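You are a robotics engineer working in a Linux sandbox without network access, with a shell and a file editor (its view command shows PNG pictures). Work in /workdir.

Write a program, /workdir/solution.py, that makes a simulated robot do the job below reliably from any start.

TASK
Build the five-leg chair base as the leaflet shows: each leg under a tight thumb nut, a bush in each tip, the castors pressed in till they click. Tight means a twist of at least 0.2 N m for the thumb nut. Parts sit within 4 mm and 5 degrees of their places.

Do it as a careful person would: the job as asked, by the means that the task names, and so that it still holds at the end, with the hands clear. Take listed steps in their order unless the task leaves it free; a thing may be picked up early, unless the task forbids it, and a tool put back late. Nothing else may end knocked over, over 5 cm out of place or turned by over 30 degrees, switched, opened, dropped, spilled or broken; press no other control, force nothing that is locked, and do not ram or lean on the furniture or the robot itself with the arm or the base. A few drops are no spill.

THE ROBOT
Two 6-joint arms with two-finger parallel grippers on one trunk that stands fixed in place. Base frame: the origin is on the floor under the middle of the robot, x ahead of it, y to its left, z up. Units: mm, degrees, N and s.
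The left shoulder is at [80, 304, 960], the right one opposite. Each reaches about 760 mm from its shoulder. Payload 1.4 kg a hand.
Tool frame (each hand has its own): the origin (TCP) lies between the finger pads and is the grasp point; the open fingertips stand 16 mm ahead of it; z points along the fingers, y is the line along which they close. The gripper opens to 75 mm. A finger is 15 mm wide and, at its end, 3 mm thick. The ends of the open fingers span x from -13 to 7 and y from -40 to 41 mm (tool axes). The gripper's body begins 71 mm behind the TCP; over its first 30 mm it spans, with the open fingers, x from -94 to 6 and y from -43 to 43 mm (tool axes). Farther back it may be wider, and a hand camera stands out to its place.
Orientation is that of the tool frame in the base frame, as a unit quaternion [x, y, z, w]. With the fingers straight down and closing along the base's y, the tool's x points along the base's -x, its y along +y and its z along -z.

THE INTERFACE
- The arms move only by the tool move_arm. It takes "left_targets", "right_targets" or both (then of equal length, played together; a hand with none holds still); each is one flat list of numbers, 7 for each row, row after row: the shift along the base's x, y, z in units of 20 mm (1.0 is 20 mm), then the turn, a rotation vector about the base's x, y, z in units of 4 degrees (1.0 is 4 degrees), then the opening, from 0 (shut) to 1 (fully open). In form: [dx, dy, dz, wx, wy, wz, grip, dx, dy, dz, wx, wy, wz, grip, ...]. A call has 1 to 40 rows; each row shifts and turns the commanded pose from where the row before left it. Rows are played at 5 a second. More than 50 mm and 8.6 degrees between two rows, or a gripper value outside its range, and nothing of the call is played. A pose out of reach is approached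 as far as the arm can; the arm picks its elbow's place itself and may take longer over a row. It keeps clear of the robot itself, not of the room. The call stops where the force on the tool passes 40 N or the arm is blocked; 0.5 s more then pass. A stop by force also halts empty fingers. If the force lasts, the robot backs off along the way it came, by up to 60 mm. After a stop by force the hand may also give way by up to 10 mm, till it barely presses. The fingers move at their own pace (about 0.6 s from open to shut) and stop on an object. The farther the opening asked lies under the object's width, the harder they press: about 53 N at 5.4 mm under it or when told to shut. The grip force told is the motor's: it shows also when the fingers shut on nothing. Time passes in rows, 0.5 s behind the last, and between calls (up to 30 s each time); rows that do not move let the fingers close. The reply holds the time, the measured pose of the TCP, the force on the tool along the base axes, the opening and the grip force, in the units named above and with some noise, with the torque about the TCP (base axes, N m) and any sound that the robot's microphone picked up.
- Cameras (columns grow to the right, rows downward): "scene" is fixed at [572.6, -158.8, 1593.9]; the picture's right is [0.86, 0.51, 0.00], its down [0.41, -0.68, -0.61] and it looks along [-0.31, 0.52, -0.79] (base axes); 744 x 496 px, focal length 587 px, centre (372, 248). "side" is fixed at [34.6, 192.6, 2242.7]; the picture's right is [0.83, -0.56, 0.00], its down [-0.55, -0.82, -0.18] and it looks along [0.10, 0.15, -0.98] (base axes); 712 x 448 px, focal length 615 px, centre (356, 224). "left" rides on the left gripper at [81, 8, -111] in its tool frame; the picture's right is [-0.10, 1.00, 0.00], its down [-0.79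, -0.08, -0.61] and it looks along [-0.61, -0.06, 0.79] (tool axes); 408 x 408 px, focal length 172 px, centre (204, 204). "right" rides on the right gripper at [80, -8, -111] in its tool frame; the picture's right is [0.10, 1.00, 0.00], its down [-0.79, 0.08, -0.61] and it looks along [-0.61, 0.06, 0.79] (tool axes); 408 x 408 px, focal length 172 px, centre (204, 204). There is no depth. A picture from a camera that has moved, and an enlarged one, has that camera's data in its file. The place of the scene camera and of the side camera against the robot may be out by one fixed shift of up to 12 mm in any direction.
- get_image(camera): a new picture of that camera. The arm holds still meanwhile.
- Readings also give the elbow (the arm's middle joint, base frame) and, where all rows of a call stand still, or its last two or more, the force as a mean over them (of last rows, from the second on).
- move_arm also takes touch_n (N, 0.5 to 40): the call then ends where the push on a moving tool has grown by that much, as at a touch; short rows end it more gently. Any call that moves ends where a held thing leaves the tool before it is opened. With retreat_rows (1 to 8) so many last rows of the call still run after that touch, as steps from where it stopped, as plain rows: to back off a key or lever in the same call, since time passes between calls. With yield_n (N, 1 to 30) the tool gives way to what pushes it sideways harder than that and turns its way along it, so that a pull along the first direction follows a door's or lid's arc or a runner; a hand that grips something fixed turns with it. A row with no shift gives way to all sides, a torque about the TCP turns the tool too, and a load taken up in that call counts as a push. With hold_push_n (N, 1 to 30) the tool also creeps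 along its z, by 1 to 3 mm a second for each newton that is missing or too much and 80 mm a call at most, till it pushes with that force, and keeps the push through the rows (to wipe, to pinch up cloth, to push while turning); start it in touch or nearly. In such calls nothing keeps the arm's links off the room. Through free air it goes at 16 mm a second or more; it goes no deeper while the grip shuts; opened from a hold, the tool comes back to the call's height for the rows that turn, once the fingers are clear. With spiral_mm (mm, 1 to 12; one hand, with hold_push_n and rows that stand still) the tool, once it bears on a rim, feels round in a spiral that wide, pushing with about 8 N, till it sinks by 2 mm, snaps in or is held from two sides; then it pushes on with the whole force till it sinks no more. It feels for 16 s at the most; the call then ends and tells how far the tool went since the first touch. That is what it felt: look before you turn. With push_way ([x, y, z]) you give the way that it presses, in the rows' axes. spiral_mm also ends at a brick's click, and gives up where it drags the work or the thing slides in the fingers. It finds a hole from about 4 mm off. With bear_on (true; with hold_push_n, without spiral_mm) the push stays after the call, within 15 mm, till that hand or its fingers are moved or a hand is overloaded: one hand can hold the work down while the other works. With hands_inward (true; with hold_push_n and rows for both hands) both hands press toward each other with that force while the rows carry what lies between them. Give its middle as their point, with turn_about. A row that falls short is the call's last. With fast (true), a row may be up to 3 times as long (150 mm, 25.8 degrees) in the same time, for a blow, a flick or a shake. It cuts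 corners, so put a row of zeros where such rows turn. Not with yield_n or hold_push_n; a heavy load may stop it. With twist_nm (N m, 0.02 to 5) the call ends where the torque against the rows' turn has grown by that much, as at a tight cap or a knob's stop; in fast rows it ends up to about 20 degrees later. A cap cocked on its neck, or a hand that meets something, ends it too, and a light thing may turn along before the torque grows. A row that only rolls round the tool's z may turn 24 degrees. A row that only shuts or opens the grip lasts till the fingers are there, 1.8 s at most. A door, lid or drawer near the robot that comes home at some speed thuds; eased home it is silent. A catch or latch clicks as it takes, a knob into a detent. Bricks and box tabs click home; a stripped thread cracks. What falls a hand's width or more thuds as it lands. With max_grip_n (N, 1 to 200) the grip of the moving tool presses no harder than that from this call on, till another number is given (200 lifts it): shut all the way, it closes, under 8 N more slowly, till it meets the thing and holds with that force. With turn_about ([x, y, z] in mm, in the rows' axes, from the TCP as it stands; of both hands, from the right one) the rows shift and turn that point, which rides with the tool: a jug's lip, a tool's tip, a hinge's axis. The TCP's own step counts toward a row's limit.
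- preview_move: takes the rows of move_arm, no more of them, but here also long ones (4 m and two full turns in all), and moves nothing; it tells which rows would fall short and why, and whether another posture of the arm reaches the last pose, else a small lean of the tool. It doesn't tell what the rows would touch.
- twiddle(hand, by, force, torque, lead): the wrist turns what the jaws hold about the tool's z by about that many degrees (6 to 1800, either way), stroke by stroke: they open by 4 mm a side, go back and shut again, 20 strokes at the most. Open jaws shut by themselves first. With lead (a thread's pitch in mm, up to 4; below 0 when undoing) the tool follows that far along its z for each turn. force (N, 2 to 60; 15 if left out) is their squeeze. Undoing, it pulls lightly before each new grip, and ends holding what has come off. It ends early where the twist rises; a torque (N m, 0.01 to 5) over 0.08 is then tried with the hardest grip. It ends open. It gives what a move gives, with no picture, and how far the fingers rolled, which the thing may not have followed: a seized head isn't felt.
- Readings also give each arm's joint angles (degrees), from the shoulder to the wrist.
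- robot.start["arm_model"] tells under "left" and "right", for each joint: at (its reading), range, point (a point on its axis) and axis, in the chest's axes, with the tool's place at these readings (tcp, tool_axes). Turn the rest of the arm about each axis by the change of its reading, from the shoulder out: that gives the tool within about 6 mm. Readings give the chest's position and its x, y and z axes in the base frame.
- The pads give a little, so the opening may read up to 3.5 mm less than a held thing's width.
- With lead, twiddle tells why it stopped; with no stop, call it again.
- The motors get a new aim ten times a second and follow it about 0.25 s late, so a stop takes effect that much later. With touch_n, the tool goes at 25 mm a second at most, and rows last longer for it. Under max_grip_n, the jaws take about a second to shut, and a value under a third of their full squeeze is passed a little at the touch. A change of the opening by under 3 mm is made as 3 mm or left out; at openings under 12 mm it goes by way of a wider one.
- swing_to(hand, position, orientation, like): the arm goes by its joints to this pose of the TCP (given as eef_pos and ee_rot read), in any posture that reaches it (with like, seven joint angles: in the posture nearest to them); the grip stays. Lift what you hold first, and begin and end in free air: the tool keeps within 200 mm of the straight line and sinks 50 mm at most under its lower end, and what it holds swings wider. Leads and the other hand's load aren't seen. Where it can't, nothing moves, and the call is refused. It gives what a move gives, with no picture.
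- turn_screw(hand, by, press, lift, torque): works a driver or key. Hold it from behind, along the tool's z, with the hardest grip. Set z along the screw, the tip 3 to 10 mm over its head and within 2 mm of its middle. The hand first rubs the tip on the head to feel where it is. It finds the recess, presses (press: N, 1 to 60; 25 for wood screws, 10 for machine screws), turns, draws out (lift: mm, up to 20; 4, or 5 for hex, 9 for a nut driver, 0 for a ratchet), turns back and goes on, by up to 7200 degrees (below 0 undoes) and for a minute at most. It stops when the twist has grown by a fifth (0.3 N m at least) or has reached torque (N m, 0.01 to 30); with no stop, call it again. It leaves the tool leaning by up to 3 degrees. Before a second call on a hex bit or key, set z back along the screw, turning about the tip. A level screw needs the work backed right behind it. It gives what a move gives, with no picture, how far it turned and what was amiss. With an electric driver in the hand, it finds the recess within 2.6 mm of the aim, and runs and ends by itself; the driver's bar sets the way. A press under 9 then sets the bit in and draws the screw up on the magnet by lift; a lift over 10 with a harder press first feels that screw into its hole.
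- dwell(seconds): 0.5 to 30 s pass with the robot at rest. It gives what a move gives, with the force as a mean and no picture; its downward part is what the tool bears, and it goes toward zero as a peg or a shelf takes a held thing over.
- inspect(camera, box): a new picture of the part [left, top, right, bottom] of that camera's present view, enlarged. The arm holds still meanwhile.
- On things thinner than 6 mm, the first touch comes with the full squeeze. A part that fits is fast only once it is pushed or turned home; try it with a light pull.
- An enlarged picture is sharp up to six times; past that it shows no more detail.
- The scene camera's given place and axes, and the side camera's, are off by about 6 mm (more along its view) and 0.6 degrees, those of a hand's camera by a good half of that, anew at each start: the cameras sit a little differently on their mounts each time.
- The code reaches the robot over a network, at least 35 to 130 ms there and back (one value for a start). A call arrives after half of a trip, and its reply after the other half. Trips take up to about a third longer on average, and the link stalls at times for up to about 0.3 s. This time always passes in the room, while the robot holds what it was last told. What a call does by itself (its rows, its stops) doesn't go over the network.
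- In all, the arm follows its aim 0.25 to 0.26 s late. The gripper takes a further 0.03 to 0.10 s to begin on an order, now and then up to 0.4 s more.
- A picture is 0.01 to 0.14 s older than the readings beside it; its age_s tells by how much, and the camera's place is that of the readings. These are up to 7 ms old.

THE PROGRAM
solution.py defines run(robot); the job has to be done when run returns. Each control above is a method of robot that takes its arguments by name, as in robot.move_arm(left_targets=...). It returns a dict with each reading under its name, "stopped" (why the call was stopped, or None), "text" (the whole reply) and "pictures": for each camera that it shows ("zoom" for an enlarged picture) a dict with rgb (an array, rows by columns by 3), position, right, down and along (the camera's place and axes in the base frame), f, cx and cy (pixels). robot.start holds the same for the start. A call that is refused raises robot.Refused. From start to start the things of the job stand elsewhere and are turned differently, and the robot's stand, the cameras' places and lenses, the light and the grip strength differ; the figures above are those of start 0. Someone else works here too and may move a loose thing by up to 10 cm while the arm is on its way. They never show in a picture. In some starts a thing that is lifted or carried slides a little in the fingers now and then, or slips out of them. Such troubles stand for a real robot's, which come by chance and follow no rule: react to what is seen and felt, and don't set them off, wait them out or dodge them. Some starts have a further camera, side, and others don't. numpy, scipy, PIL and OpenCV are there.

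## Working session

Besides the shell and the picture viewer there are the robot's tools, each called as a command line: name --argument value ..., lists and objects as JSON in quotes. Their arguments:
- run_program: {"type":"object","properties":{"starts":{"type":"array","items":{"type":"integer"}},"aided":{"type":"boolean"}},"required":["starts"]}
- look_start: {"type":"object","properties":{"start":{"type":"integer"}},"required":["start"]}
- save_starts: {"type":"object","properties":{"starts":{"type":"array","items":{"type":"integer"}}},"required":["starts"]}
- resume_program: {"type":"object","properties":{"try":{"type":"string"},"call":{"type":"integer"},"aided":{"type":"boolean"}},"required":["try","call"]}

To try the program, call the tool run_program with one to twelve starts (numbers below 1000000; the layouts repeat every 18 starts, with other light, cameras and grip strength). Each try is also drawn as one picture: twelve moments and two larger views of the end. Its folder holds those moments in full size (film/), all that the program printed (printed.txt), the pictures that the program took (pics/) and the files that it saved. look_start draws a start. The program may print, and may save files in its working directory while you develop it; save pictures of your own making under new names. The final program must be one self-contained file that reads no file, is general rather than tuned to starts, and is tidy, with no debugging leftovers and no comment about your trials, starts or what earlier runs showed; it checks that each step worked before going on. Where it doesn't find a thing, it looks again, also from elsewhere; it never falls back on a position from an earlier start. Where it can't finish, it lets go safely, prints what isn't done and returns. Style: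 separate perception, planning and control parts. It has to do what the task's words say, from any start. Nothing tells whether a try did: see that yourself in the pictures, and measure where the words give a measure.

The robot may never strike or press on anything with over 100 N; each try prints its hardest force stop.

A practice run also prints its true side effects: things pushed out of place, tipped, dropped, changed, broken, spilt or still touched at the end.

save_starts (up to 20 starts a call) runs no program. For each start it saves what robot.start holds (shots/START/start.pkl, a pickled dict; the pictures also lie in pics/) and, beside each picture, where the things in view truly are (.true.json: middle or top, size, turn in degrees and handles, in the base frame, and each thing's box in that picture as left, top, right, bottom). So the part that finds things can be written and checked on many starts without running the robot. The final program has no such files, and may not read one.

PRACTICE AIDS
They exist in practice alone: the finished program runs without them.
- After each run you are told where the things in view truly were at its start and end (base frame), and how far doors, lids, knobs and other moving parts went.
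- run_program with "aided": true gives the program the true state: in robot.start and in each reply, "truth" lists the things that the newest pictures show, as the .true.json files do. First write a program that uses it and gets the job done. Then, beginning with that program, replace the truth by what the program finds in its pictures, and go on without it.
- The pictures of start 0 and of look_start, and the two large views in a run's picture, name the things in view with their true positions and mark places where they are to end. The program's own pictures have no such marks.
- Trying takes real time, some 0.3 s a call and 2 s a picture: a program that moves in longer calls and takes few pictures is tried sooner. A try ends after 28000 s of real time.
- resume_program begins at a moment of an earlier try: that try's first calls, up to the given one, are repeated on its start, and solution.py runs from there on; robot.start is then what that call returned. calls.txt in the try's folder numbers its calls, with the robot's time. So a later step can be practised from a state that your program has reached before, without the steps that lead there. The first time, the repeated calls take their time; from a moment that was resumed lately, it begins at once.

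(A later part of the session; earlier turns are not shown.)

```bash
cd /workdir; cat m/75_skills.py m/80_job.py
```

```text
# =============================================================================
# Control: handling loose things
# =============================================================================

FULL_GRIP, LIGHT_GRIP = 200, 14     # N


class Handler:
    """Picks parts up, puts them down and slides things; each step is checked, and a failed one raises Trouble."""

    def __init__(self, shop):
        self.shop, self.scene = shop, shop.scene

    def _approach(self, move):
        """Looks at the part from over the move's first tool pose; returns how it lies off the plan, if not by much."""
        arm, part, planned = move.arm, move.part, move.part.pose
        tips = transform(move.tools[0], finger_points(move.opening))[:, 2].min()
        self.shop.travel(arm, raised(arm.errors, move.tools[0], part.points()[:, 2].max() - tips + 16), move.opening)
        place = self.scene.place_under(part.kind, part.pose)
        if place is not None:
            self.shop.watch_seat(arm, part.kind, place)
        elif not self.shop.recheck(arm, part):
            raise Trouble(f"the {part.kind} is not where it was")
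        offset = difference(part.pose, planned)
        return part.pose @ inverse(planned) if length(offset[:3]) < 6 and length(offset[3:]) < 8 else None

    def grasp(self, pick):
        """Shuts the fingers on a part and returns guesses at its hold; none if the pick must be planned anew."""
        arm, part, motion = pick.arm, pick.part, self._approach(pick)
        if motion is None:
            return []
        arm.lower(motion @ pick.tools[0], pick.pinch)
        arm.set_grip(0, max_grip_n=FULL_GRIP)
        if not -5 < arm.width - pick.width < 8:
            raise Trouble(f"the fingers missed the {part.kind}")
        as_it_lay = inverse(arm.tool) @ part.pose @ pick.twin
        slip = difference(as_it_lay @ inverse(pick.hold) @ shift(*pick.pinch), shift(*pick.pinch))
        squared = nudge(slip * [1, 0, 1, 0, 1, 0], pick.pinch) @ pick.hold
        self.scene.loose.remove(part)
        arm.load, arm.hold = part, squared
        return [squared, shift(y=-slip[1]) @ as_it_lay]

    def pick_up(self, arm, guesses):
        arm.lift(32, 5)
        self.shop.measure_hold(arm, guesses=guesses)

    def put_down(self, arm, pose):
        part = arm.load
        self.shop.travel(arm, shift(z=16) @ pose @ inverse(arm.hold))
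        self.shop.measure_hold(arm, 0.0)
        arm.lower(pose @ inverse(arm.hold), transform(arm.hold, MIDDLES[part.kind]))
        part.pose = arm.load_pose
        self.scene.loose.append(part)
        arm.release(16, 40)
        if not self.shop.recheck(arm, part):
            raise Trouble(f"the {part.kind} did not stay where it was put")

    def _is_seated(self, arm):
        """Whether the part in the fingers is so far into a seat that lifting it might lift the hub."""
        kind = arm.load.kind
        place = self.scene.place_under(kind, arm.load_pose)
        if place is None:
            return False
        return self.scene.offset(kind, place, arm.load_pose)[2] < ENTRY[kind] - WELL_IN[kind] or arm.is_caught()

    def get_clear(self, arm):
        """Takes the hand up from wherever it is; what it holds is left in its seat or put down."""
        arm.anchor()
        if arm.load:
            arm.set_grip(0, max_grip_n=FULL_GRIP)
            if arm.width < 5 or self._is_seated(arm):
                arm.load = None
        if not arm.load:
            arm.set_grip(arm.width + 12)
        arm.lift(max(self.scene.level + 110 - arm.tool[2, 3], 30))
        if arm.load:
            self.shop.measure_hold(arm, 0.0)
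            self.put_down(arm, Planner(self.scene, [arm], arm.load.kind, [], True).destination(arm)[1])

    def drag(self, drag):
        """Bears lightly on a part with the shut fingertips and pulls it along."""
        arm, part, motion = drag.arm, drag.part, self._approach(drag)
        if motion is None:
            return
        start = shift(*transform(motion, middle(part)) - middle(part)) @ drag.tools[0]
        way, tip = drag.tools[-1, :3, 3] - drag.tools[0, :3, 3], FINGERTIP * UP
        arm.go(arm.line(shift(z=4) @ start, 5))
        arm.trim(start, tip, 1.5, yaw_weight=0)
        arm.dip(tip, transform(start, tip)[2] - 2, push=3)
        arm.go(arm.line(shift(*way) @ arm.tool, 3), force=1.5 * unit(way) - 3 * UP)
        part.pose = shift(*way) @ part.pose
        arm.lift(30)
        if not self.shop.recheck(arm, part):
            raise Trouble(f"the {part.kind} did not follow the fingers")

    def shift_hub(self, arm, way):
        """Slides the hub with its jig, pulling no harder than it takes."""
        scene, shop, pinch = self.scene, self.shop, 12 * UP
        tool, width = hub_grasp(scene, arm, way)
        shop.travel(arm, shift(z=35) @ tool, width + 11)
        before = scene.hub.pose
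        shop.observe(arm, {scene.hub: sliding(3, 1)}, [(transform(tool, pinch), 60)])
        arm.lower(scene.hub.pose @ inverse(before) @ tool, pinch)
        arm.set_grip(0, max_grip_n=FULL_GRIP)
        start, force = arm.tool, 4.0
        for _ in range(30):
            rest = (start[:3, 3] + way - arm.tool[:3, 3]) * [1, 1, 0]
            if rest @ unit(way) < 6 or arm.width < width - 9:
                break
            aim = shift(*way - rest + 8 * unit(rest)) @ start
            if arm.push(aim, force * unit(rest) + min(force, 10) * UP, transform(aim, pinch)):
                break
            if length((start[:3, 3] + way - arm.tool[:3, 3])[:2]) > length(rest) - 3:
                force += 2
        arm.set_grip(0, 2)
        scene.carry(shift(*(arm.tool[:3, 3] - start[:3, 3]) * [1, 1, 0]))
        arm.release(11, 60)
        shop.relocate_hub(arm)


# =============================================================================
# Control: fitting the parts
# =============================================================================

# How far past the rim a part must have sunk to count as in, and the height from which it needs no more stirring.
WELL_IN = {"leg": 7.0, "nut": 2.4, "bush": 6.0, "castor": 7.0}
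DEEP = {"leg": 7.5, "bush": 9.0, "castor": 9.0}
# Where to feel for the way in: along the camera's view, and across it.
PECKS = [(0, 0), (2.5, 0), (-2.5, 0), (0, 2.3), (0, -2.3), (5, 0), (-5, 0), (0, 0)]
TRIM_WEIGHTS = {"leg": (0.7, 1.4), "nut": (0.5, 0.0), "bush": (0.4, 0.0), "castor": (0.4, 0.4)}    # of tilt and yaw
PRESSES = (6, 11, 16, 20, 24, 28, 32, 36, 40, 46, 54)      # N


class Seating:
    """Brings the part in an arm's fingers home at a place; pose is the one of its twins that suits the hand."""

    def __init__(self, shop, arm, place, pose):
        self.shop, self.scene, self.arm, self.place = shop, shop.scene, arm, place
        self.kind, self.first_hold, self.aside = arm.load.kind, arm.hold, np.zeros(3)
        turn = heading((inverse(self.scene.seat(self.kind, place)) @ pose)[:3, 0])
        self.twin = turn_z(turn * (self.kind in ROUND))

    @property
    def tip(self):
        """The part's tip in the tool frame."""
        return transform(self.arm.hold, TIPS[self.kind])

    def offset(self):
        return self.scene.offset(self.kind, self.place, self.arm.load_pose)

    def goal(self, height):
        """The tool's pose with the part at that height over its seat."""
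        seat = self.scene.seat(self.kind, self.place)
        return shift(*self.aside + height * UP) @ seat @ self.twin @ inverse(self.arm.hold)

    def enter(self):
        """Feels for the way in with light pecks, first where the camera has it and then round about."""
        arm, kind, first_way = self.arm, self.kind, 0
        self.shop.travel(arm, self.goal(ENTRY[kind] + 16))
        for along, across in PECKS:
            self._line_up(first_way * along, across)
            rim = transform(self.goal(ENTRY[kind]), self.tip)[2]
            arm.dip(self.tip, rim - 3, push=2)
            height = self._sink(ENTRY[kind] - WELL_IN[kind], 2, 0)
            if height < ENTRY[kind] - WELL_IN[kind]:
                return
            # A part that touches too soon is farther from the camera than it seemed.
            first_way = first_way or (-1 if height > ENTRY[kind] else 1)
            arm.dip(self.tip, rim + 4)
            if kind == "nut" and self.offset()[2] < height + 3.5 and arm.is_caught():
                return
        raise Trouble(f"the {kind} does not find its way in")

    def _line_up(self, along, across):
        """Brings the part, by sight, to just over its stud or hole, or that far beside it."""
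        arm, kind = self.arm, self.kind
        for _ in range(4):
            views = self.shop.watch_seat(arm, kind, self.place)
            self.shop.measure_hold(arm, views=views)
            slid = difference(inverse(arm.hold), inverse(self.first_hold))
            if length(slid[:3]) > 8 or length(slid[3:]) > 9:
                raise Trouble(f"the {kind} has slid in the fingers")
            sight = transform(arm.tool, self.tip) - views[0].camera.position
            self.aside = transform(turn_z(heading(sight)), [along, across, 0])
            target = self.goal(ENTRY[kind])
            miss = transform(target, self.tip) - transform(arm.tool, self.tip)
            if miss[2] > -2:
                arm.settle(self.tip, transform(target, self.tip)[2] + 4.5, 2)
            if length(miss[:2]) > 6 or miss[2] < -9:
                arm.go(arm.line(shift(z=5) @ target, 4))
            elif arm.trim(target, self.tip, 0.7, *TRIM_WEIGHTS[kind]) < 2:
                return

    def _sink(self, height, force, stirs):
        """Pushes the part gently down to that height, stirring harder each time it catches; returns its height."""
        catches, now = 0, self.offset()[2]
        while now > height and catches <= stirs:
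            tip = transform(self.arm.tool, self.tip)
            wiggle = about_upright(tip, 0.8 * catches * (-1) ** catches)
            goal = wiggle @ self.goal(max(now - (5 if stirs else 3), -1))
            self.arm.push(goal, -(force + catches) * UP, tip, 1.2 * catches)
            before, now = now, self.offset()[2]
            if now > before - 1:
                catches += 1 if stirs and now > DEEP[self.kind] else stirs + 1
        return now

    def finish(self):
        """Brings home a part that has found its way in, lets go and checks it."""
        arm, kind, key = self.arm, self.kind, (self.kind, self.place)
        self.aside = np.clip(self.offset(), -3, 3) * [1, 1, 0]
        if kind == "nut":
            height, arm.load = np.clip(self.offset()[2], 0, 9), None
            Screwing(self.scene, arm, self.place).run(height)
            self.scene.fast.add(key)
        else:
            self._swivel()
            if self._sink(0.5, 3, 3) > DEEP[kind] and kind == "leg":
                raise Trouble("the leg does not sink into its channel")
            if kind == "castor" and key not in self.scene.fast:
                self._press()
                self.scene.fast.add(key)
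        arm.release(12, 50 if kind == "castor" else 30)
        self.shop.examine(arm, kind, self.place)
        if key not in self.scene.fitted:
            raise Trouble(f"the {kind} does not sit at its place")

    def _swivel(self):
        """Turns the part about its tip to the heading that it is to have."""
        arm = self.arm
        turn = difference(self.goal(0), arm.tool)[5]
        if abs(turn) > 2.5:
            turns = about_upright(transform(arm.tool, self.tip), np.linspace(0, turn, int(abs(turn) / 4) + 2)[1:])
            arm.go(arm.joints_for(turns @ arm.tool), force=np.zeros(3))

    def _press(self):
        """Presses a castor in ever harder till it clicks."""
        arm = self.arm
        arm.clicked = False
        for force in PRESSES:
            arm.push(self.goal(0), -force * UP, arm.load_pose[:3, 3])
            if arm.clicked:
                return
            if length(self.offset()[:2]) > 8 or self.offset()[2] < -14:
                break
        raise Trouble("the castor does not click")


class Screwing:
    """Runs a nut down its stud with a light grip, which slips when it bears, and tightens it with a hard one."""

    TIGHT = 0.5             # N m as the motors read it, which leaves room for their friction
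    PITCH = 1.25
    GRASP_HEIGHT = 20.0     # of the TCP over the nut's foot

    def __init__(self, scene, arm, place):
        self.arm, self.seat = arm, scene.seat("nut", place)[:3, 3]

    def run(self, height):
        twists = []
        self.arm.set_grip(0, max_grip_n=LIGHT_GRIP)
        while height > -1.5:
            height -= self._stroke(2.0 * (not twists))
            twists.append(self.arm.moment[2])
            if len(twists) > 2 and height < 3.5 and twists[-1] > np.median(twists[:-1]) + 0.09:
                break
            self._regrip(max(height, 0), STROKE, LIGHT_GRIP)
        self._tighten()

    def _stroke(self, sink):
        """Turns the nut down as far as the wrist goes, and returns by how much it should have sunk."""
        arm, start = self.arm, self.arm.tool
        angle = STROKE + hand_roll(arm.side, start)
        travel, shares = angle / 360 * self.PITCH, np.linspace(0, 1, int(abs(angle) / 8) + 2)[1:]
        tools = shift(z=-(travel + sink) * shares) @ about_upright(self.seat, -angle * shares) @ start
        arm.go(arm.joints_for(tools), force=np.zeros(3))
        return travel

    def _regrip(self, height, roll, grip):
        """Opens the fingers, rolls the hand back and takes the nut anew, with its foot at that height."""
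        arm = self.arm
        arm.set_grip(38, 2)
        now = hand_roll(arm.side, arm.tool)
        rolls = heading(self.seat - shoulder(arm.side)) + np.linspace(now, roll, int(abs(roll - now) / 8) + 2)[1:]
        place = shift(*self.seat + (height + self.GRASP_HEIGHT) * UP)
        arm.go(arm.joints_for(place @ turn_z(rolls) @ FINGERS_DOWN @ shift(-Grasps.PAD_MIDDLE)))
        arm.set_grip(0, max_grip_n=grip)
        if not 20 < arm.width < 30:
            raise Trouble("the fingers missed the nut on its stud")

    def _tighten(self):
        arm = self.arm
        for _ in range(8):
            self._regrip(0, 30, FULL_GRIP)
            for lead in itertools.chain((3, 5, 7, 8, 9), itertools.repeat(10, 10)):
                arm.send([arm.joints_for(about_upright(self.seat, -lead) @ arm.tool) + arm.bias] * 4)
                if arm.moment[2] > self.TIGHT and lead >= 7:
                    return
                if hand_roll(arm.side, arm.tool) < -60:
                    break
        raise Trouble("the nut does not get tight")


# =============================================================================
# The job
# =============================================================================

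class Job:
    """Fits the parts kind by kind, and gets back to a known state after each trouble."""

    MOVES = 30              # at most, for each kind of part
    HUB_SHIFTS = 6
    SEARCHES = [(300.0, (-30, 30)), (240.0, (-35, 0, 35)), (340.0, (-10, 42))]      # distance and angles aside

    def __init__(self, robot):
        self.robot, self.shop = robot, Workshop(robot)
        self.arms = list(self.shop.arms.values())
        self.scene = self.handler = None
        self.failures = []          # tool poses of moves that went wrong
        self.seat = None            # kind and place at which a hand is at work
        self.counts = collections.Counter()

    def do(self):
        shop = self.shop
        shop.get_ready()
        self.scene, self.handler = shop.scene, Handler(shop)
        shop.survey(shop.tiles())
        self.place_hub()
        self.work()
        for place in PLACES:
            if ("castor", place) in self.scene.fitted:
                self.seat = "castor", place
                self.attempt(shop.visit, *self.seat)
        self.work()

    def place_hub(self):
        while self.counts["hub"] < self.HUB_SHIFTS and (way := hub_goal(self.scene)) is not None:
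            self.counts["hub"] += 1
            self.attempt(self.handler.shift_hub, self.shop.arms["left"], way)

    def work(self):
        """Goes on with the first kind of part that is still wanted somewhere, till there is none."""
        while kinds := [kind for kind in ORDER if self.scene.open_places(kind) and self.counts[kind] < self.MOVES]:
            self.counts[kinds[0]] += 1
            self.advance(kinds[0])

    def advance(self, kind):
        places = self.scene.open_places(kind)
        if kind == "castor":
            overhangs = self.scene.overhangs(self.scene.hub.pose)
            places = [place for place in places if overhangs[place] < SAFE_OVERHANG]
            if not places:
                self.place_hub()
        move = choose_move(self.scene, self.arms, kind, places or self.scene.open_places(kind), self.failures)
        if move is None:
            self.search(kind)
        elif not self.attempt(self.carry_out, move):
            self.failures.append(move.tools[0])

    def carry_out(self, move):
        if isinstance(move, Drag):
            return self.handler.drag(move)
        arm, kind = move.arm, move.part.kind
        place = self.scene.place_under(kind, move.part.pose)
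        self.seat = None if place is None else (kind, place)
        guesses = self.handler.grasp(move)
        if not guesses:
            return None
        if self.seat:
            return Seating(self.shop, arm, place, arm.load_pose).finish()
        self.handler.pick_up(arm, guesses)
        move.planner.relief = self.scene.relief()
        place, pose = move.planner.destination(arm)
        if place is None:
            return self.handler.put_down(arm, pose)
        self.seat, seating = (kind, place), Seating(self.shop, arm, place, pose)
        seating.enter()
        return seating.finish()

    def search(self, kind):
        """Looks into the open seats and over the whole table, each time from elsewhere; at last gives the kind up."""
        number = self.counts[kind, "searches"]
        self.counts[kind, "searches"] += 1
        if number == len(self.SEARCHES):
            self.counts[kind] = self.MOVES
            return
        for place in self.scene.open_places(kind):
            self.attempt(self.shop.visit, kind, place)
        if self.scene.open_places(kind):
            self.attempt(self.shop.survey, self.shop.tiles(), TILE / 2, *self.SEARCHES[number], True)

    def attempt(self, step, *arguments):
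        try:
            step(*arguments)
            return True
        except (Trouble, self.robot.Refused) as trouble:
            print(f"trouble: {trouble}")
            self.recover()
            return False
        finally:
            self.seat = None

    def recover(self):
        """Frees the hands, and looks again round where they were and at the seat they worked at."""
        shop, scene = self.shop, self.scene
        places = [np.r_[arm.tool[:2, 3], scene.level] for arm in self.arms if arm.side not in shop.parked]
        for _ in range(4):
            try:
                self.clear_hands()
                if self.seat:
                    shop.visit(*self.seat)
                for half, distance, asides, thorough in ((130, 330, (-17, 17), False), (170, 300, (-32, 32), True)):
                    if not thorough or any(scene.missing(kind) > 0 for kind in ORDER):
                        shop.survey(places, half, distance, asides, thorough)
                return
            except (Trouble, self.robot.Refused) as trouble:
                print(f"trouble: {trouble}")
        raise Trouble("the hands do not get clear")

    def clear_hands(self):
        for arm in self.arms:
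            if arm.side not in self.shop.parked:
                self.handler.get_clear(arm)

    def finish(self):
        """Leaves the hands empty and out of the way, and tells what is not done."""
        with contextlib.suppress(Trouble, self.robot.Refused):
            if any(arm.load for arm in self.arms):
                self.clear_hands()
        with contextlib.suppress(Trouble, self.robot.Refused):
            self.shop.park(*self.arms)
        fitted = collections.Counter(kind for kind, _ in (self.scene.fitted if self.scene else ()))
        for kind in ORDER:
            if fitted[kind] < len(PLACES):
                print(f"not done: {len(PLACES) - fitted[kind]} of the {len(PLACES)} places lack their {kind}")


def run(robot):
    job = Job(robot)
    try:
        job.do()
    except (Trouble, robot.Refused) as trouble:
        print(f"gave up: {trouble}")
    job.finish()
```

```bash
cd /workdir; cat x/hooks.py devrun.py build.py dev.py t10.py; cat x/o.py; cat show.py jl.py
```

```text
_print=print
def print(*a): _print(*a);P('PRINT #%d'%N(),*a)
def f1(v): return '['+' '.join('%.1f'%x for x in np.ravel(v))+']'
def gd(arm,T):
    q=arm.errors.joints_for(T);return '%s t%.0f J5%+.0f J6%+.0f el%.0f'%(arm.side[0],angle_between(T[:3,2],-UP),q[4]-90,q[5],q[2])
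def desc(p): return '%s %s t%.0f %.0f/%.2f'%(p.kind,middle(p).round().astype(int),angle_between(p.pose[:3,2],UP),p.merit,p.support)
def around(cls,name):
    def deco(f):
        old=getattr(cls,name) if cls else globals()[name]
        def new(*a,**k): return f(old,*a,**k)
        setattr(cls,name,staticmethod(new) if isinstance(vars(cls).get(name),staticmethod) else new) if cls else globals().__setitem__(name,new)
    return deco
@around(None,'choose_move')
def _(old,scene,arms,kind,failures):
    checkpoint(JOB);m=old(scene,arms,kind,failures)
    P('MOVE',type(m).__name__,*([desc(m.part),'c%.0f'%getattr(m,'cost',0),gd(m.arm,m.tools[0]),'op%.0f'%m.opening] if m else []));return m
@after(Workshop,'survey')
def _(r,W,c,*a,**k):
    S=W.scene;P('survey #%d'%N(),len(c),'missing',[S.missing(k) for k in ORDER],'weak',[desc(p) for p in S.loose if p.support<.62])
@around(Workshop,'observe')
def _(old,W,arm,free=None,spots=()):
    b={x:x.pose for x in(free or{})};t=arm.tool;views,fit=old(W,arm,free,spots)
    LAST[:]=[views,'cam%s '%f1(difference(arm.tool,t))+' '.join('%s %.2f%s'%(x.kind,fit.support(x),f1(difference(x.pose,p)[[0,1,2,5]])) for x,p in b.items())]
    if not arm.load: snap('obs',views,W.scene.bodies())
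    return views,fit
LAST=[]
@around(Workshop,'recheck')
def _(old,W,arm,part):
    p=part.pose;r=old(W,arm,part);P('  recheck #%d'%N(),r,f1(difference(part.pose,p)),LAST[1]);return r
@around(None,'held_part')
def _(old,views,kind,tool,holds,screens):
    p=old(views,kind,tool,holds,screens);snap('held',views,[p]+screens)
    P('  held #%d %.2f'%(N(),p.support),f1(difference(inverse(tool)@p.pose,holds[0])),LAST[1] if VERB else '');return p
@around(Fitter,'_lower')
def _(old,arm,tool,point): old(arm,tool,point);P('  lower #%d'%N(),f1(difference(arm.tool,tool)))
@after(Fitter,'take')
def _(r,F,pick): P('  take',r,'w%.1f/%.1f'%(pick.arm.width,pick.width),*([f1(difference(pick.arm.hold,pick.hold))] if r else[]))
@after(Planner,'destination')
def _(r,pl,arm,*a): P('  dest',r[0],*([r[1][:3,3].round(),'t%.0f'%angle_between(r[1][:3,2],UP),gd(arm,r[1]@inverse(arm.hold))] if r[1] is not None else []))
@after(Arm,'trim')
def _(r,arm,goal,point,*a): 
    if VERB: P('    trim',r)
@after(Fitter,'_sink')
def _(r,F,arm,place,goal,h,force,stirs): P('  %s #%d h%.1f'%('sink' if stirs or force>2 else 'peck',N(),r),f1(np.r_[transform(arm.tool,transform(arm.hold,TIPS[arm.load.kind]))-transform(goal(0),transform(arm.hold,TIPS[arm.load.kind])),difference(arm.tool,goal(0))[3:]][[0,1,3,4,5]]),'Fz%.0f'%arm.force[2])
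@around(Fitter,'_verify')
def _(old,F,arm,kind,place):
    try: old(F,arm,kind,place)
    finally:
        S=F.scene;P('  verify #%d'%N(),kind,place,LAST[1],'legyaw %.2f'%difference(S.fitted['leg',place].pose,S.seat('leg',place))[5] if('leg',place)in S.fitted else'')
TW=[]
@after(Fitter,'_stroke')
def _(r,F,arm,*a): TW.append('%.2f'%arm.moment[2])
@around(Fitter,'_tighten')
def _(old,F,arm,place):
    P('  strokes',*TW);TW.clear();n=len(R.log)
    try: old(F,arm,place)
    finally: P('  tighten',*['%.2f/%.0f'%(r['left_moment'][2],r['left_joint angles'][6]) for _,_,r in R.log[n+2:] if 'left_moment' in r])
@around(Fitter,'_press_home')
def _(old,F,arm,place,goal):
    n=len(R.log)
    try: old(F,arm,place,goal)
    finally: P('  press h%.1f'%F._height(arm,place),*['%.0f/%.1f'%(r[arm.side+'_contact_force'][2],r[arm.side+'_eef_pos'][2]) for _,_,r in R.log[n:] if 'left_moment' in r])
@around(Fitter,'shift_hub')
def _(old,F,arm,way):
    n=len(R.log);h=F.scene.hub.pose;checkpoint(JOB)
    try: old(F,arm,way)
    finally: P('hub',f1(way),f1(difference(F.scene.hub.pose,h)),*['%.0f,%.0f/%.0f,%.0f'%(length(r['left_contact_force'][:2]),r['left_contact_force'][2],r['left_eef_pos'][0],r['left_eef_pos'][2]) for _,_,r in R.log[n:] if r.get('left_finger_force',0)>20])
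def truths(W):
    T={}
    if 'truth' not in R.start: return
    for name,(lens,cam) in W.fixed.items():
        for k in range(5):
            box=lens.box_round(transform(inverse(cam.pose),transform(W.scene.hub.pose@turn_z(72*k),[110,0,40])),120)
            if box:
                for t in R.inspect(camera=name,box=box)['truth']: T[t['name'],tuple(t['centre'])]=t
    dump('truth.pkl',list(T.values()))
VERB=0;RESUME=None;ONLY=None
@around(Scene,'open_places')
def _(old,S,kind):
    if not ONLY: return old(S,kind)
    if not hasattr(S,'only'):
        order=np.argsort([-length(transform(S.hub.pose@turn_z(72*k),[188,0,0])-shoulder('left')) for k in PLACES]);S.only=[order[k] for k in ONLY]
    return [p for p in old(S,kind) if p in S.only]
def main(R):
    global JOB
    if RESUME:
        import glob
        global BASE
        BASE=RESUME[1];JOB=undump(glob.glob(f'/workdir/runs/{RESUME[0]}/ck_{RESUME[1]}.pkl')[0]);JOB.scene.settle()
        try: JOB.place_hub() if not JOB.scene.fitted else 0;[JOB.fit_all(k) for k in KINDS]
        except (Trouble,R.Refused) as t: print('gave up',t)
    else:
        JOB=Job(R)
        try: JOB.do()
        except (Trouble,R.Refused) as t: print('gave up',t)
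    JOB.finish();truths(JOB.shop)
KINDS=ORDER
import pickle,time,traceback,re,os,io
np.set_printoptions(precision=2,suppress=True,linewidth=250)
cv2.setNumThreads(1)
BASE=0
class Logged:
    def __init__(s,robot):
        s.r=robot;s.start=robot.start;s.Refused=robot.Refused;s.log=[('start',{},s.slim(robot.start))];s.last=dict(robot.start)
    def slim(s,r):
        r=dict(r)
        if 'pictures' in r: r['pictures']={k:{a:b for a,b in dict(p).items() if a!='rgb'} for k,p in r['pictures'].items()}
        return r
    def __getattr__(s,name):
        if name.startswith('_'): raise AttributeError(name)
        def call(**k):
            try: r=getattr(s.r,name)(**k)
            except s.Refused as e:
                s.log.append((name,k,{'refused':str(e)}));P('REFUSED',name,str(e)[:200]);raise
            s.log.append((name,k,s.slim(r)));s.last.update(r)
            if r.get('stopped') or 'heard' in r['text']: P('  !!',name,'#%d'%N(),r.get('stopped'),[l for l in extra(r) if 'heard' in l])
            return r
        return call
_out=[]
def P(*v):
    if not _out: _out.append(open('out.txt','w',buffering=1))
    _out[0].write(' '.join(map(str,v))+'\n')
def N(): return BASE+len(R.log)-1
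def extra(r): return [l for l in r['text'].split('\n') if not re.match(r'(left_|right_|chest|time_s)',l)]
class Pk(pickle.Pickler):
    def persistent_id(s,o):
        if isinstance(o,type) and globals().get(o.__name__) is o and o.__module__==Body.__module__: return 'c:'+o.__name__
        if isinstance(o,Logged): return 'r:'
        if isinstance(o,Shape):
            for k,v in SHAPES.items():
                if v is o: return 's:'+k
        if isinstance(o,Relief): return 'n:'
class Un(pickle.Unpickler):
    def persistent_load(s,p): return {'c':lambda:globals()[p[2:]],'r':lambda:globals().get('R'),'s':lambda:SHAPES[p[2:]],'n':lambda:None}[p[0]]()
def dump(name,obj):
    with open(name,'wb') as f: Pk(f).dump(obj)
def undump(name): return Un(open(name,'rb')).load()
def checkpoint(W): dump('ck_%d.pkl'%N(),W);P('CK',N(),'t%.0f'%R.last['time_s'],'cpu%.0f'%time.process_time())
def restore(run,n):
    global BASE
    import glob
    BASE=n;W=undump(glob.glob(f'/workdir/runs/{run}_*/ck_{n}.pkl')[0]);W.scene.settle();return W
def overlay(view,bodies,scale=1,screens=(),mask=False):
    im=view.rgb.copy()
    if mask: im[view.hidden>0]=(im[view.hidden>0]*.7+np.array([0,50,0])).astype(np.uint8)
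    im=cv2.resize(im,None,fx=scale,fy=scale,interpolation=cv2.INTER_CUBIC);S=[s for b in list(bodies)+list(screens) for s in b.solids()]
    col={'board':(0,255,255),'hub':(255,0,255),'leg':(0,255,0),'nut':(255,0,0),'bush':(0,0,255),'castor':(255,255,0)}
    for b in bodies:
        Q,_=visible_edges(view,b,S)
        for u in view.project(transform(b.pose,Q))*scale-.5: cv2.circle(im,(int(u[0]*16),int(u[1]*16)),14,col.get(b.kind,(255,0,0)),-1,cv2.LINE_AA,4)
    return im
def side_by_side(ims):
    h=max(i.shape[0] for i in ims);return np.hstack([np.pad(i,((0,h-i.shape[0]),(0,0),(0,0))) for i in ims])
def snap(tag,views,bodies): cv2.imwrite(f'o{N():04d}_{tag}.jpg',side_by_side([overlay(v,bodies) for v in views])[...,::-1])
def after(cls,name):
    def deco(f):
        old=getattr(cls,name) if cls else globals()[name]
        def new(*a,**k):
            r=old(*a,**k);f(r,*a,**k);return r
        setattr(cls,name,new) if cls else globals().__setitem__(name,new)
    return deco
def run(robot):
    global R
    R=Logged(robot)
    try: main(R)
    except Exception: P(traceback.format_exc());print(traceback.format_exc()[-400:])
    finally: pickle.dump(R.log,open('log.pkl','wb'));P('END t%.0f cpu%.0f'%(R.last['time_s'],time.process_time()))
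import sys,glob,os
src=''.join(open(f).read() for f in sorted(glob.glob('/workdir/m/*.py')))
if len(sys.argv)>1: src+='\n'+open('/workdir/devrun.py').read()+'\n'+''.join(open(f).read()+'\n' for f in sys.argv[1:])
open('/workdir/solution.py','w').write(src)
compile(src,'solution.py','exec')
import glob,pickle,numpy as np,cv2,os,json,sys
from PIL import Image
_src=''.join(open(f).read() for f in sorted(glob.glob('/workdir/m/*.py')))+'\n'+open('/workdir/devrun.py').read()
_f='/workdir/v/_all.py';open(_f,'w').write(_src)
exec(compile(_src,_f,'exec'))
P=print
def save(ims,name='a',gamma=1,cols=99):
    rows=[side_by_side(ims[k:k+cols]) for k in range(0,len(ims),cols)];w=max(r.shape[1] for r in rows)
    im=np.vstack([np.pad(r,((0,0),(0,w-r.shape[1]),(0,0))) for r in rows])
    Image.fromarray((255*(im/255.)**gamma).astype(np.uint8)).save(f'/workdir/v/{name}.png')
def rundir(start,run='*'): return sorted(glob.glob(f'/workdir/runs/{run}_start{start}'))[-1]
def loadlog(run): return pickle.load(open(run+'/log.pkl','rb'))
def rd(f): return np.array(Image.open(f).convert('RGB'))
def truth_of(s):
    T={}
    for f in glob.glob(f'/workdir/shots/{s%18}/pics/*.true.json')+glob.glob(f'/workdir/shots/{s%18+18}/pics/*.true.json'):
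        for t in json.load(open(f))['things']: T[(t['name'],tuple(t['centre']))]=t
    return list(T.values())
def start_of(s): return pickle.load(open(f'/workdir/shots/{s}/start.pkl','rb'))
_cams={}
def mkview(d):
    v=View(d,_cams.setdefault(d['pose'].tobytes(),Camera(d['pose'])));v.hidden=d['hidden'];return v
def tiles_of(s):
    W,out=undump(sorted(glob.glob(f'/workdir/runs/*_start{s}/tiles.pkl'))[-1]);W.scene.settle();return W,out
_idx={};_logs={}
def pic(run,n):
    d=f'/workdir/runs/{run}'
    if run not in _idx:
        _logs[run]=loadlog(d);_idx[run]=[(f,json.load(open(f))) for f in glob.glob(d+'/pics/*.json') if 'true' not in f]
    base=0 if _logs[run][0][2]['time_s']<1 else min(int(f.split('ck_')[1][:-4]) for f in glob.glob(d+'/ck_*'))
    name,p=list(_logs[run][n-base][2]['pictures'].items())[0]
    f=min(_idx[run],key=lambda e:abs(np.array(e[1]['position'])-p['position']).sum()+abs(e[1]['f']-p['f'])+abs(e[1]['cx']-p['cx'])+abs(e[1]['cy']-p['cy'])+50*abs(e[1].get('age_s',0)-p.get('age_s',0)))[0]
    return dict(p,rgb=rd(f[:-4]+'png'))
def job_before(run,n):
    k=max(k for k in(int(f.split('ck_')[1][:-4]) for f in glob.glob(f'/workdir/runs/{run}/ck_*')) if k<=n)
    J=undump(f'/workdir/runs/{run}/ck_{k}.pkl');J.scene.settle();return J
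def views_at(run,n,side='left',J=None):
    "the views of the observation that ended at call n, with the arm as it was"
    J=J or job_before(run,n);pic(run,n);L=_logs[run];m=n
    base=0 if L[0][2]['time_s']<1 else min(int(f.split('ck_')[1][:-4]) for f in glob.glob(f'/workdir/runs/{run}/ck_*'))
    while L[m-base][0]!='get_image': m-=1
    side=L[m-base][1]['camera'];arm=J.shop.arms[side];k=m
    while 'left_eef_pos' not in L[k-base][2]: k-=1
    arm.take_readings(L[k-base][2]);arm.correction=np.eye(4)
    w=arm.view(pic(run,m));return J,arm,[w]+[arm.view(pic(run,k),w.camera) for k in range(m+1,n+1)]
from dev import *
import time
def gd(arm,T):
    q=arm.errors.joints_for(T);return '%s t%.0f J5%+.0f J6%+.0f el%.0f'%(arm.side[0],angle_between(T[:3,2],-UP),q[4]-90,q[5],q[2])
for s in map(int,sys.argv[1:]):
    W=undump(f'v/world{s}.pkl');S=W.scene;S.settle();arms=list(W.arms.values());t=time.time()
    S.loose=[p for k in ORDER for p in S.supply(k)]
    m=hub_goal(S);print('==',s,end=' ')
    if m is not None: print(gd(arms[0],hub_grasp(S,arms[0])),end=' ');S.carry(shift(*m))
    for kind in ORDER:
        for n in range(22):
            if not S.open_places(kind): break
            if not S.supply(kind):
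                for pl_ in S.open_places(kind): S.fitted[kind,pl_]=Body(kind,S.seat(kind,pl_));print('fake',kind,end=' ')
                break
            p=choose_move(S,arms,kind,[])
            if not p:
                print('\n  STUCK',[(kind,middle(q).round()) for q in S.supply(kind)]);S.loose=[q for q in S.loose if q.kind!=kind];continue
            a=p.arm
            if isinstance(p,Drag):
                w=p.tools[-1,:3,3]-p.tools[0,:3,3];print('\n  DRAG',p.part.kind,middle(p.part)[:2].round(),w[:2].round(),gd(a,p.tools[0]),end=' ');p.part.pose=shift(*w)@p.part.pose;continue
            txt='\n  %s%s %s c%.0f %s'%('ASIDE ' if not p.planner.places else '',p.part.kind,middle(p.part)[:2].round(),p.cost,gd(a,p.tools[0]))
            a.hold=p.hold;a.width=p.width;S.loose.remove(p.part);p.planner.relief=S.relief()
            place,pose=p.planner.destination(a);p.part.pose=pose
            if os.environ.get('V') or not p.planner.places or p.cost>45: print(txt,'->',place if place is not None else (middle(p.part)[:2].round().tolist(),round(angle_between(pose[:3,2],UP))),gd(a,pose@inverse(p.hold)),end=' ')
            if place is None: S.loose.append(p.part)
            else: S.fitted[p.part.kind,place]=p.part
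        print(kind,n,end='; ')
    print(' %.0fs'%(time.time()-t),flush=True)
ONLY=(0,4)
import sys,re
f=sys.argv[1];a=int(sys.argv[2]) if len(sys.argv)>2 else 0;b=int(sys.argv[3]) if len(sys.argv)>3 else 10**9
n=0;prev=None;c=0
for l in open(f'runs/{f}/out.txt'):
    m=re.search(r'(?:#|CK )(\d+)',l)
    if m:n=int(m.group(1))
    if not a<=n<=b: continue
    l=l.rstrip().replace('; the commanded pose is now the measured one','').replace('stopped in ','').replace(' hand)',')').replace('-0.0 ','0 ').replace(' 0.0',' 0').replace('[0.0','[0')
    k=re.sub(r'[\d.]+','',l) if '!!' in l else None
    if k and k==prev: c+=1;continue
    if c: print('   (x%d)'%c);c=0
    prev=k;print(l[:230])
import pickle,sys,numpy as np,glob
np.set_printoptions(precision=1,suppress=True,linewidth=250)
d=glob.glob('runs/'+sys.argv[1]+'*')[0];log=pickle.load(open(d+'/log.pkl','rb'));base=int(sys.argv[4]) if len(sys.argv)>4 else 0
s=sys.argv[5] if len(sys.argv)>5 else 'left'
for n in range(int(sys.argv[2]),int(sys.argv[3])+1):
    name,k,r=log[n-base]
    if 'time_s' not in r or name in('get_image','inspect'): print(n,name);continue
    t=np.reshape(k.get(s+'_targets',np.zeros(7)),(-1,7))
    print(n,len(t),'d',(t[:,:6].sum(0)*[20,20,20,4,4,4]),'p',np.array(r[s+'_eef_pos']),'q',np.array(r[s+'_joint angles']),'F',np.round(r[s+'_contact_force']).astype(int),(r['stopped'] or '')[15:50])
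```

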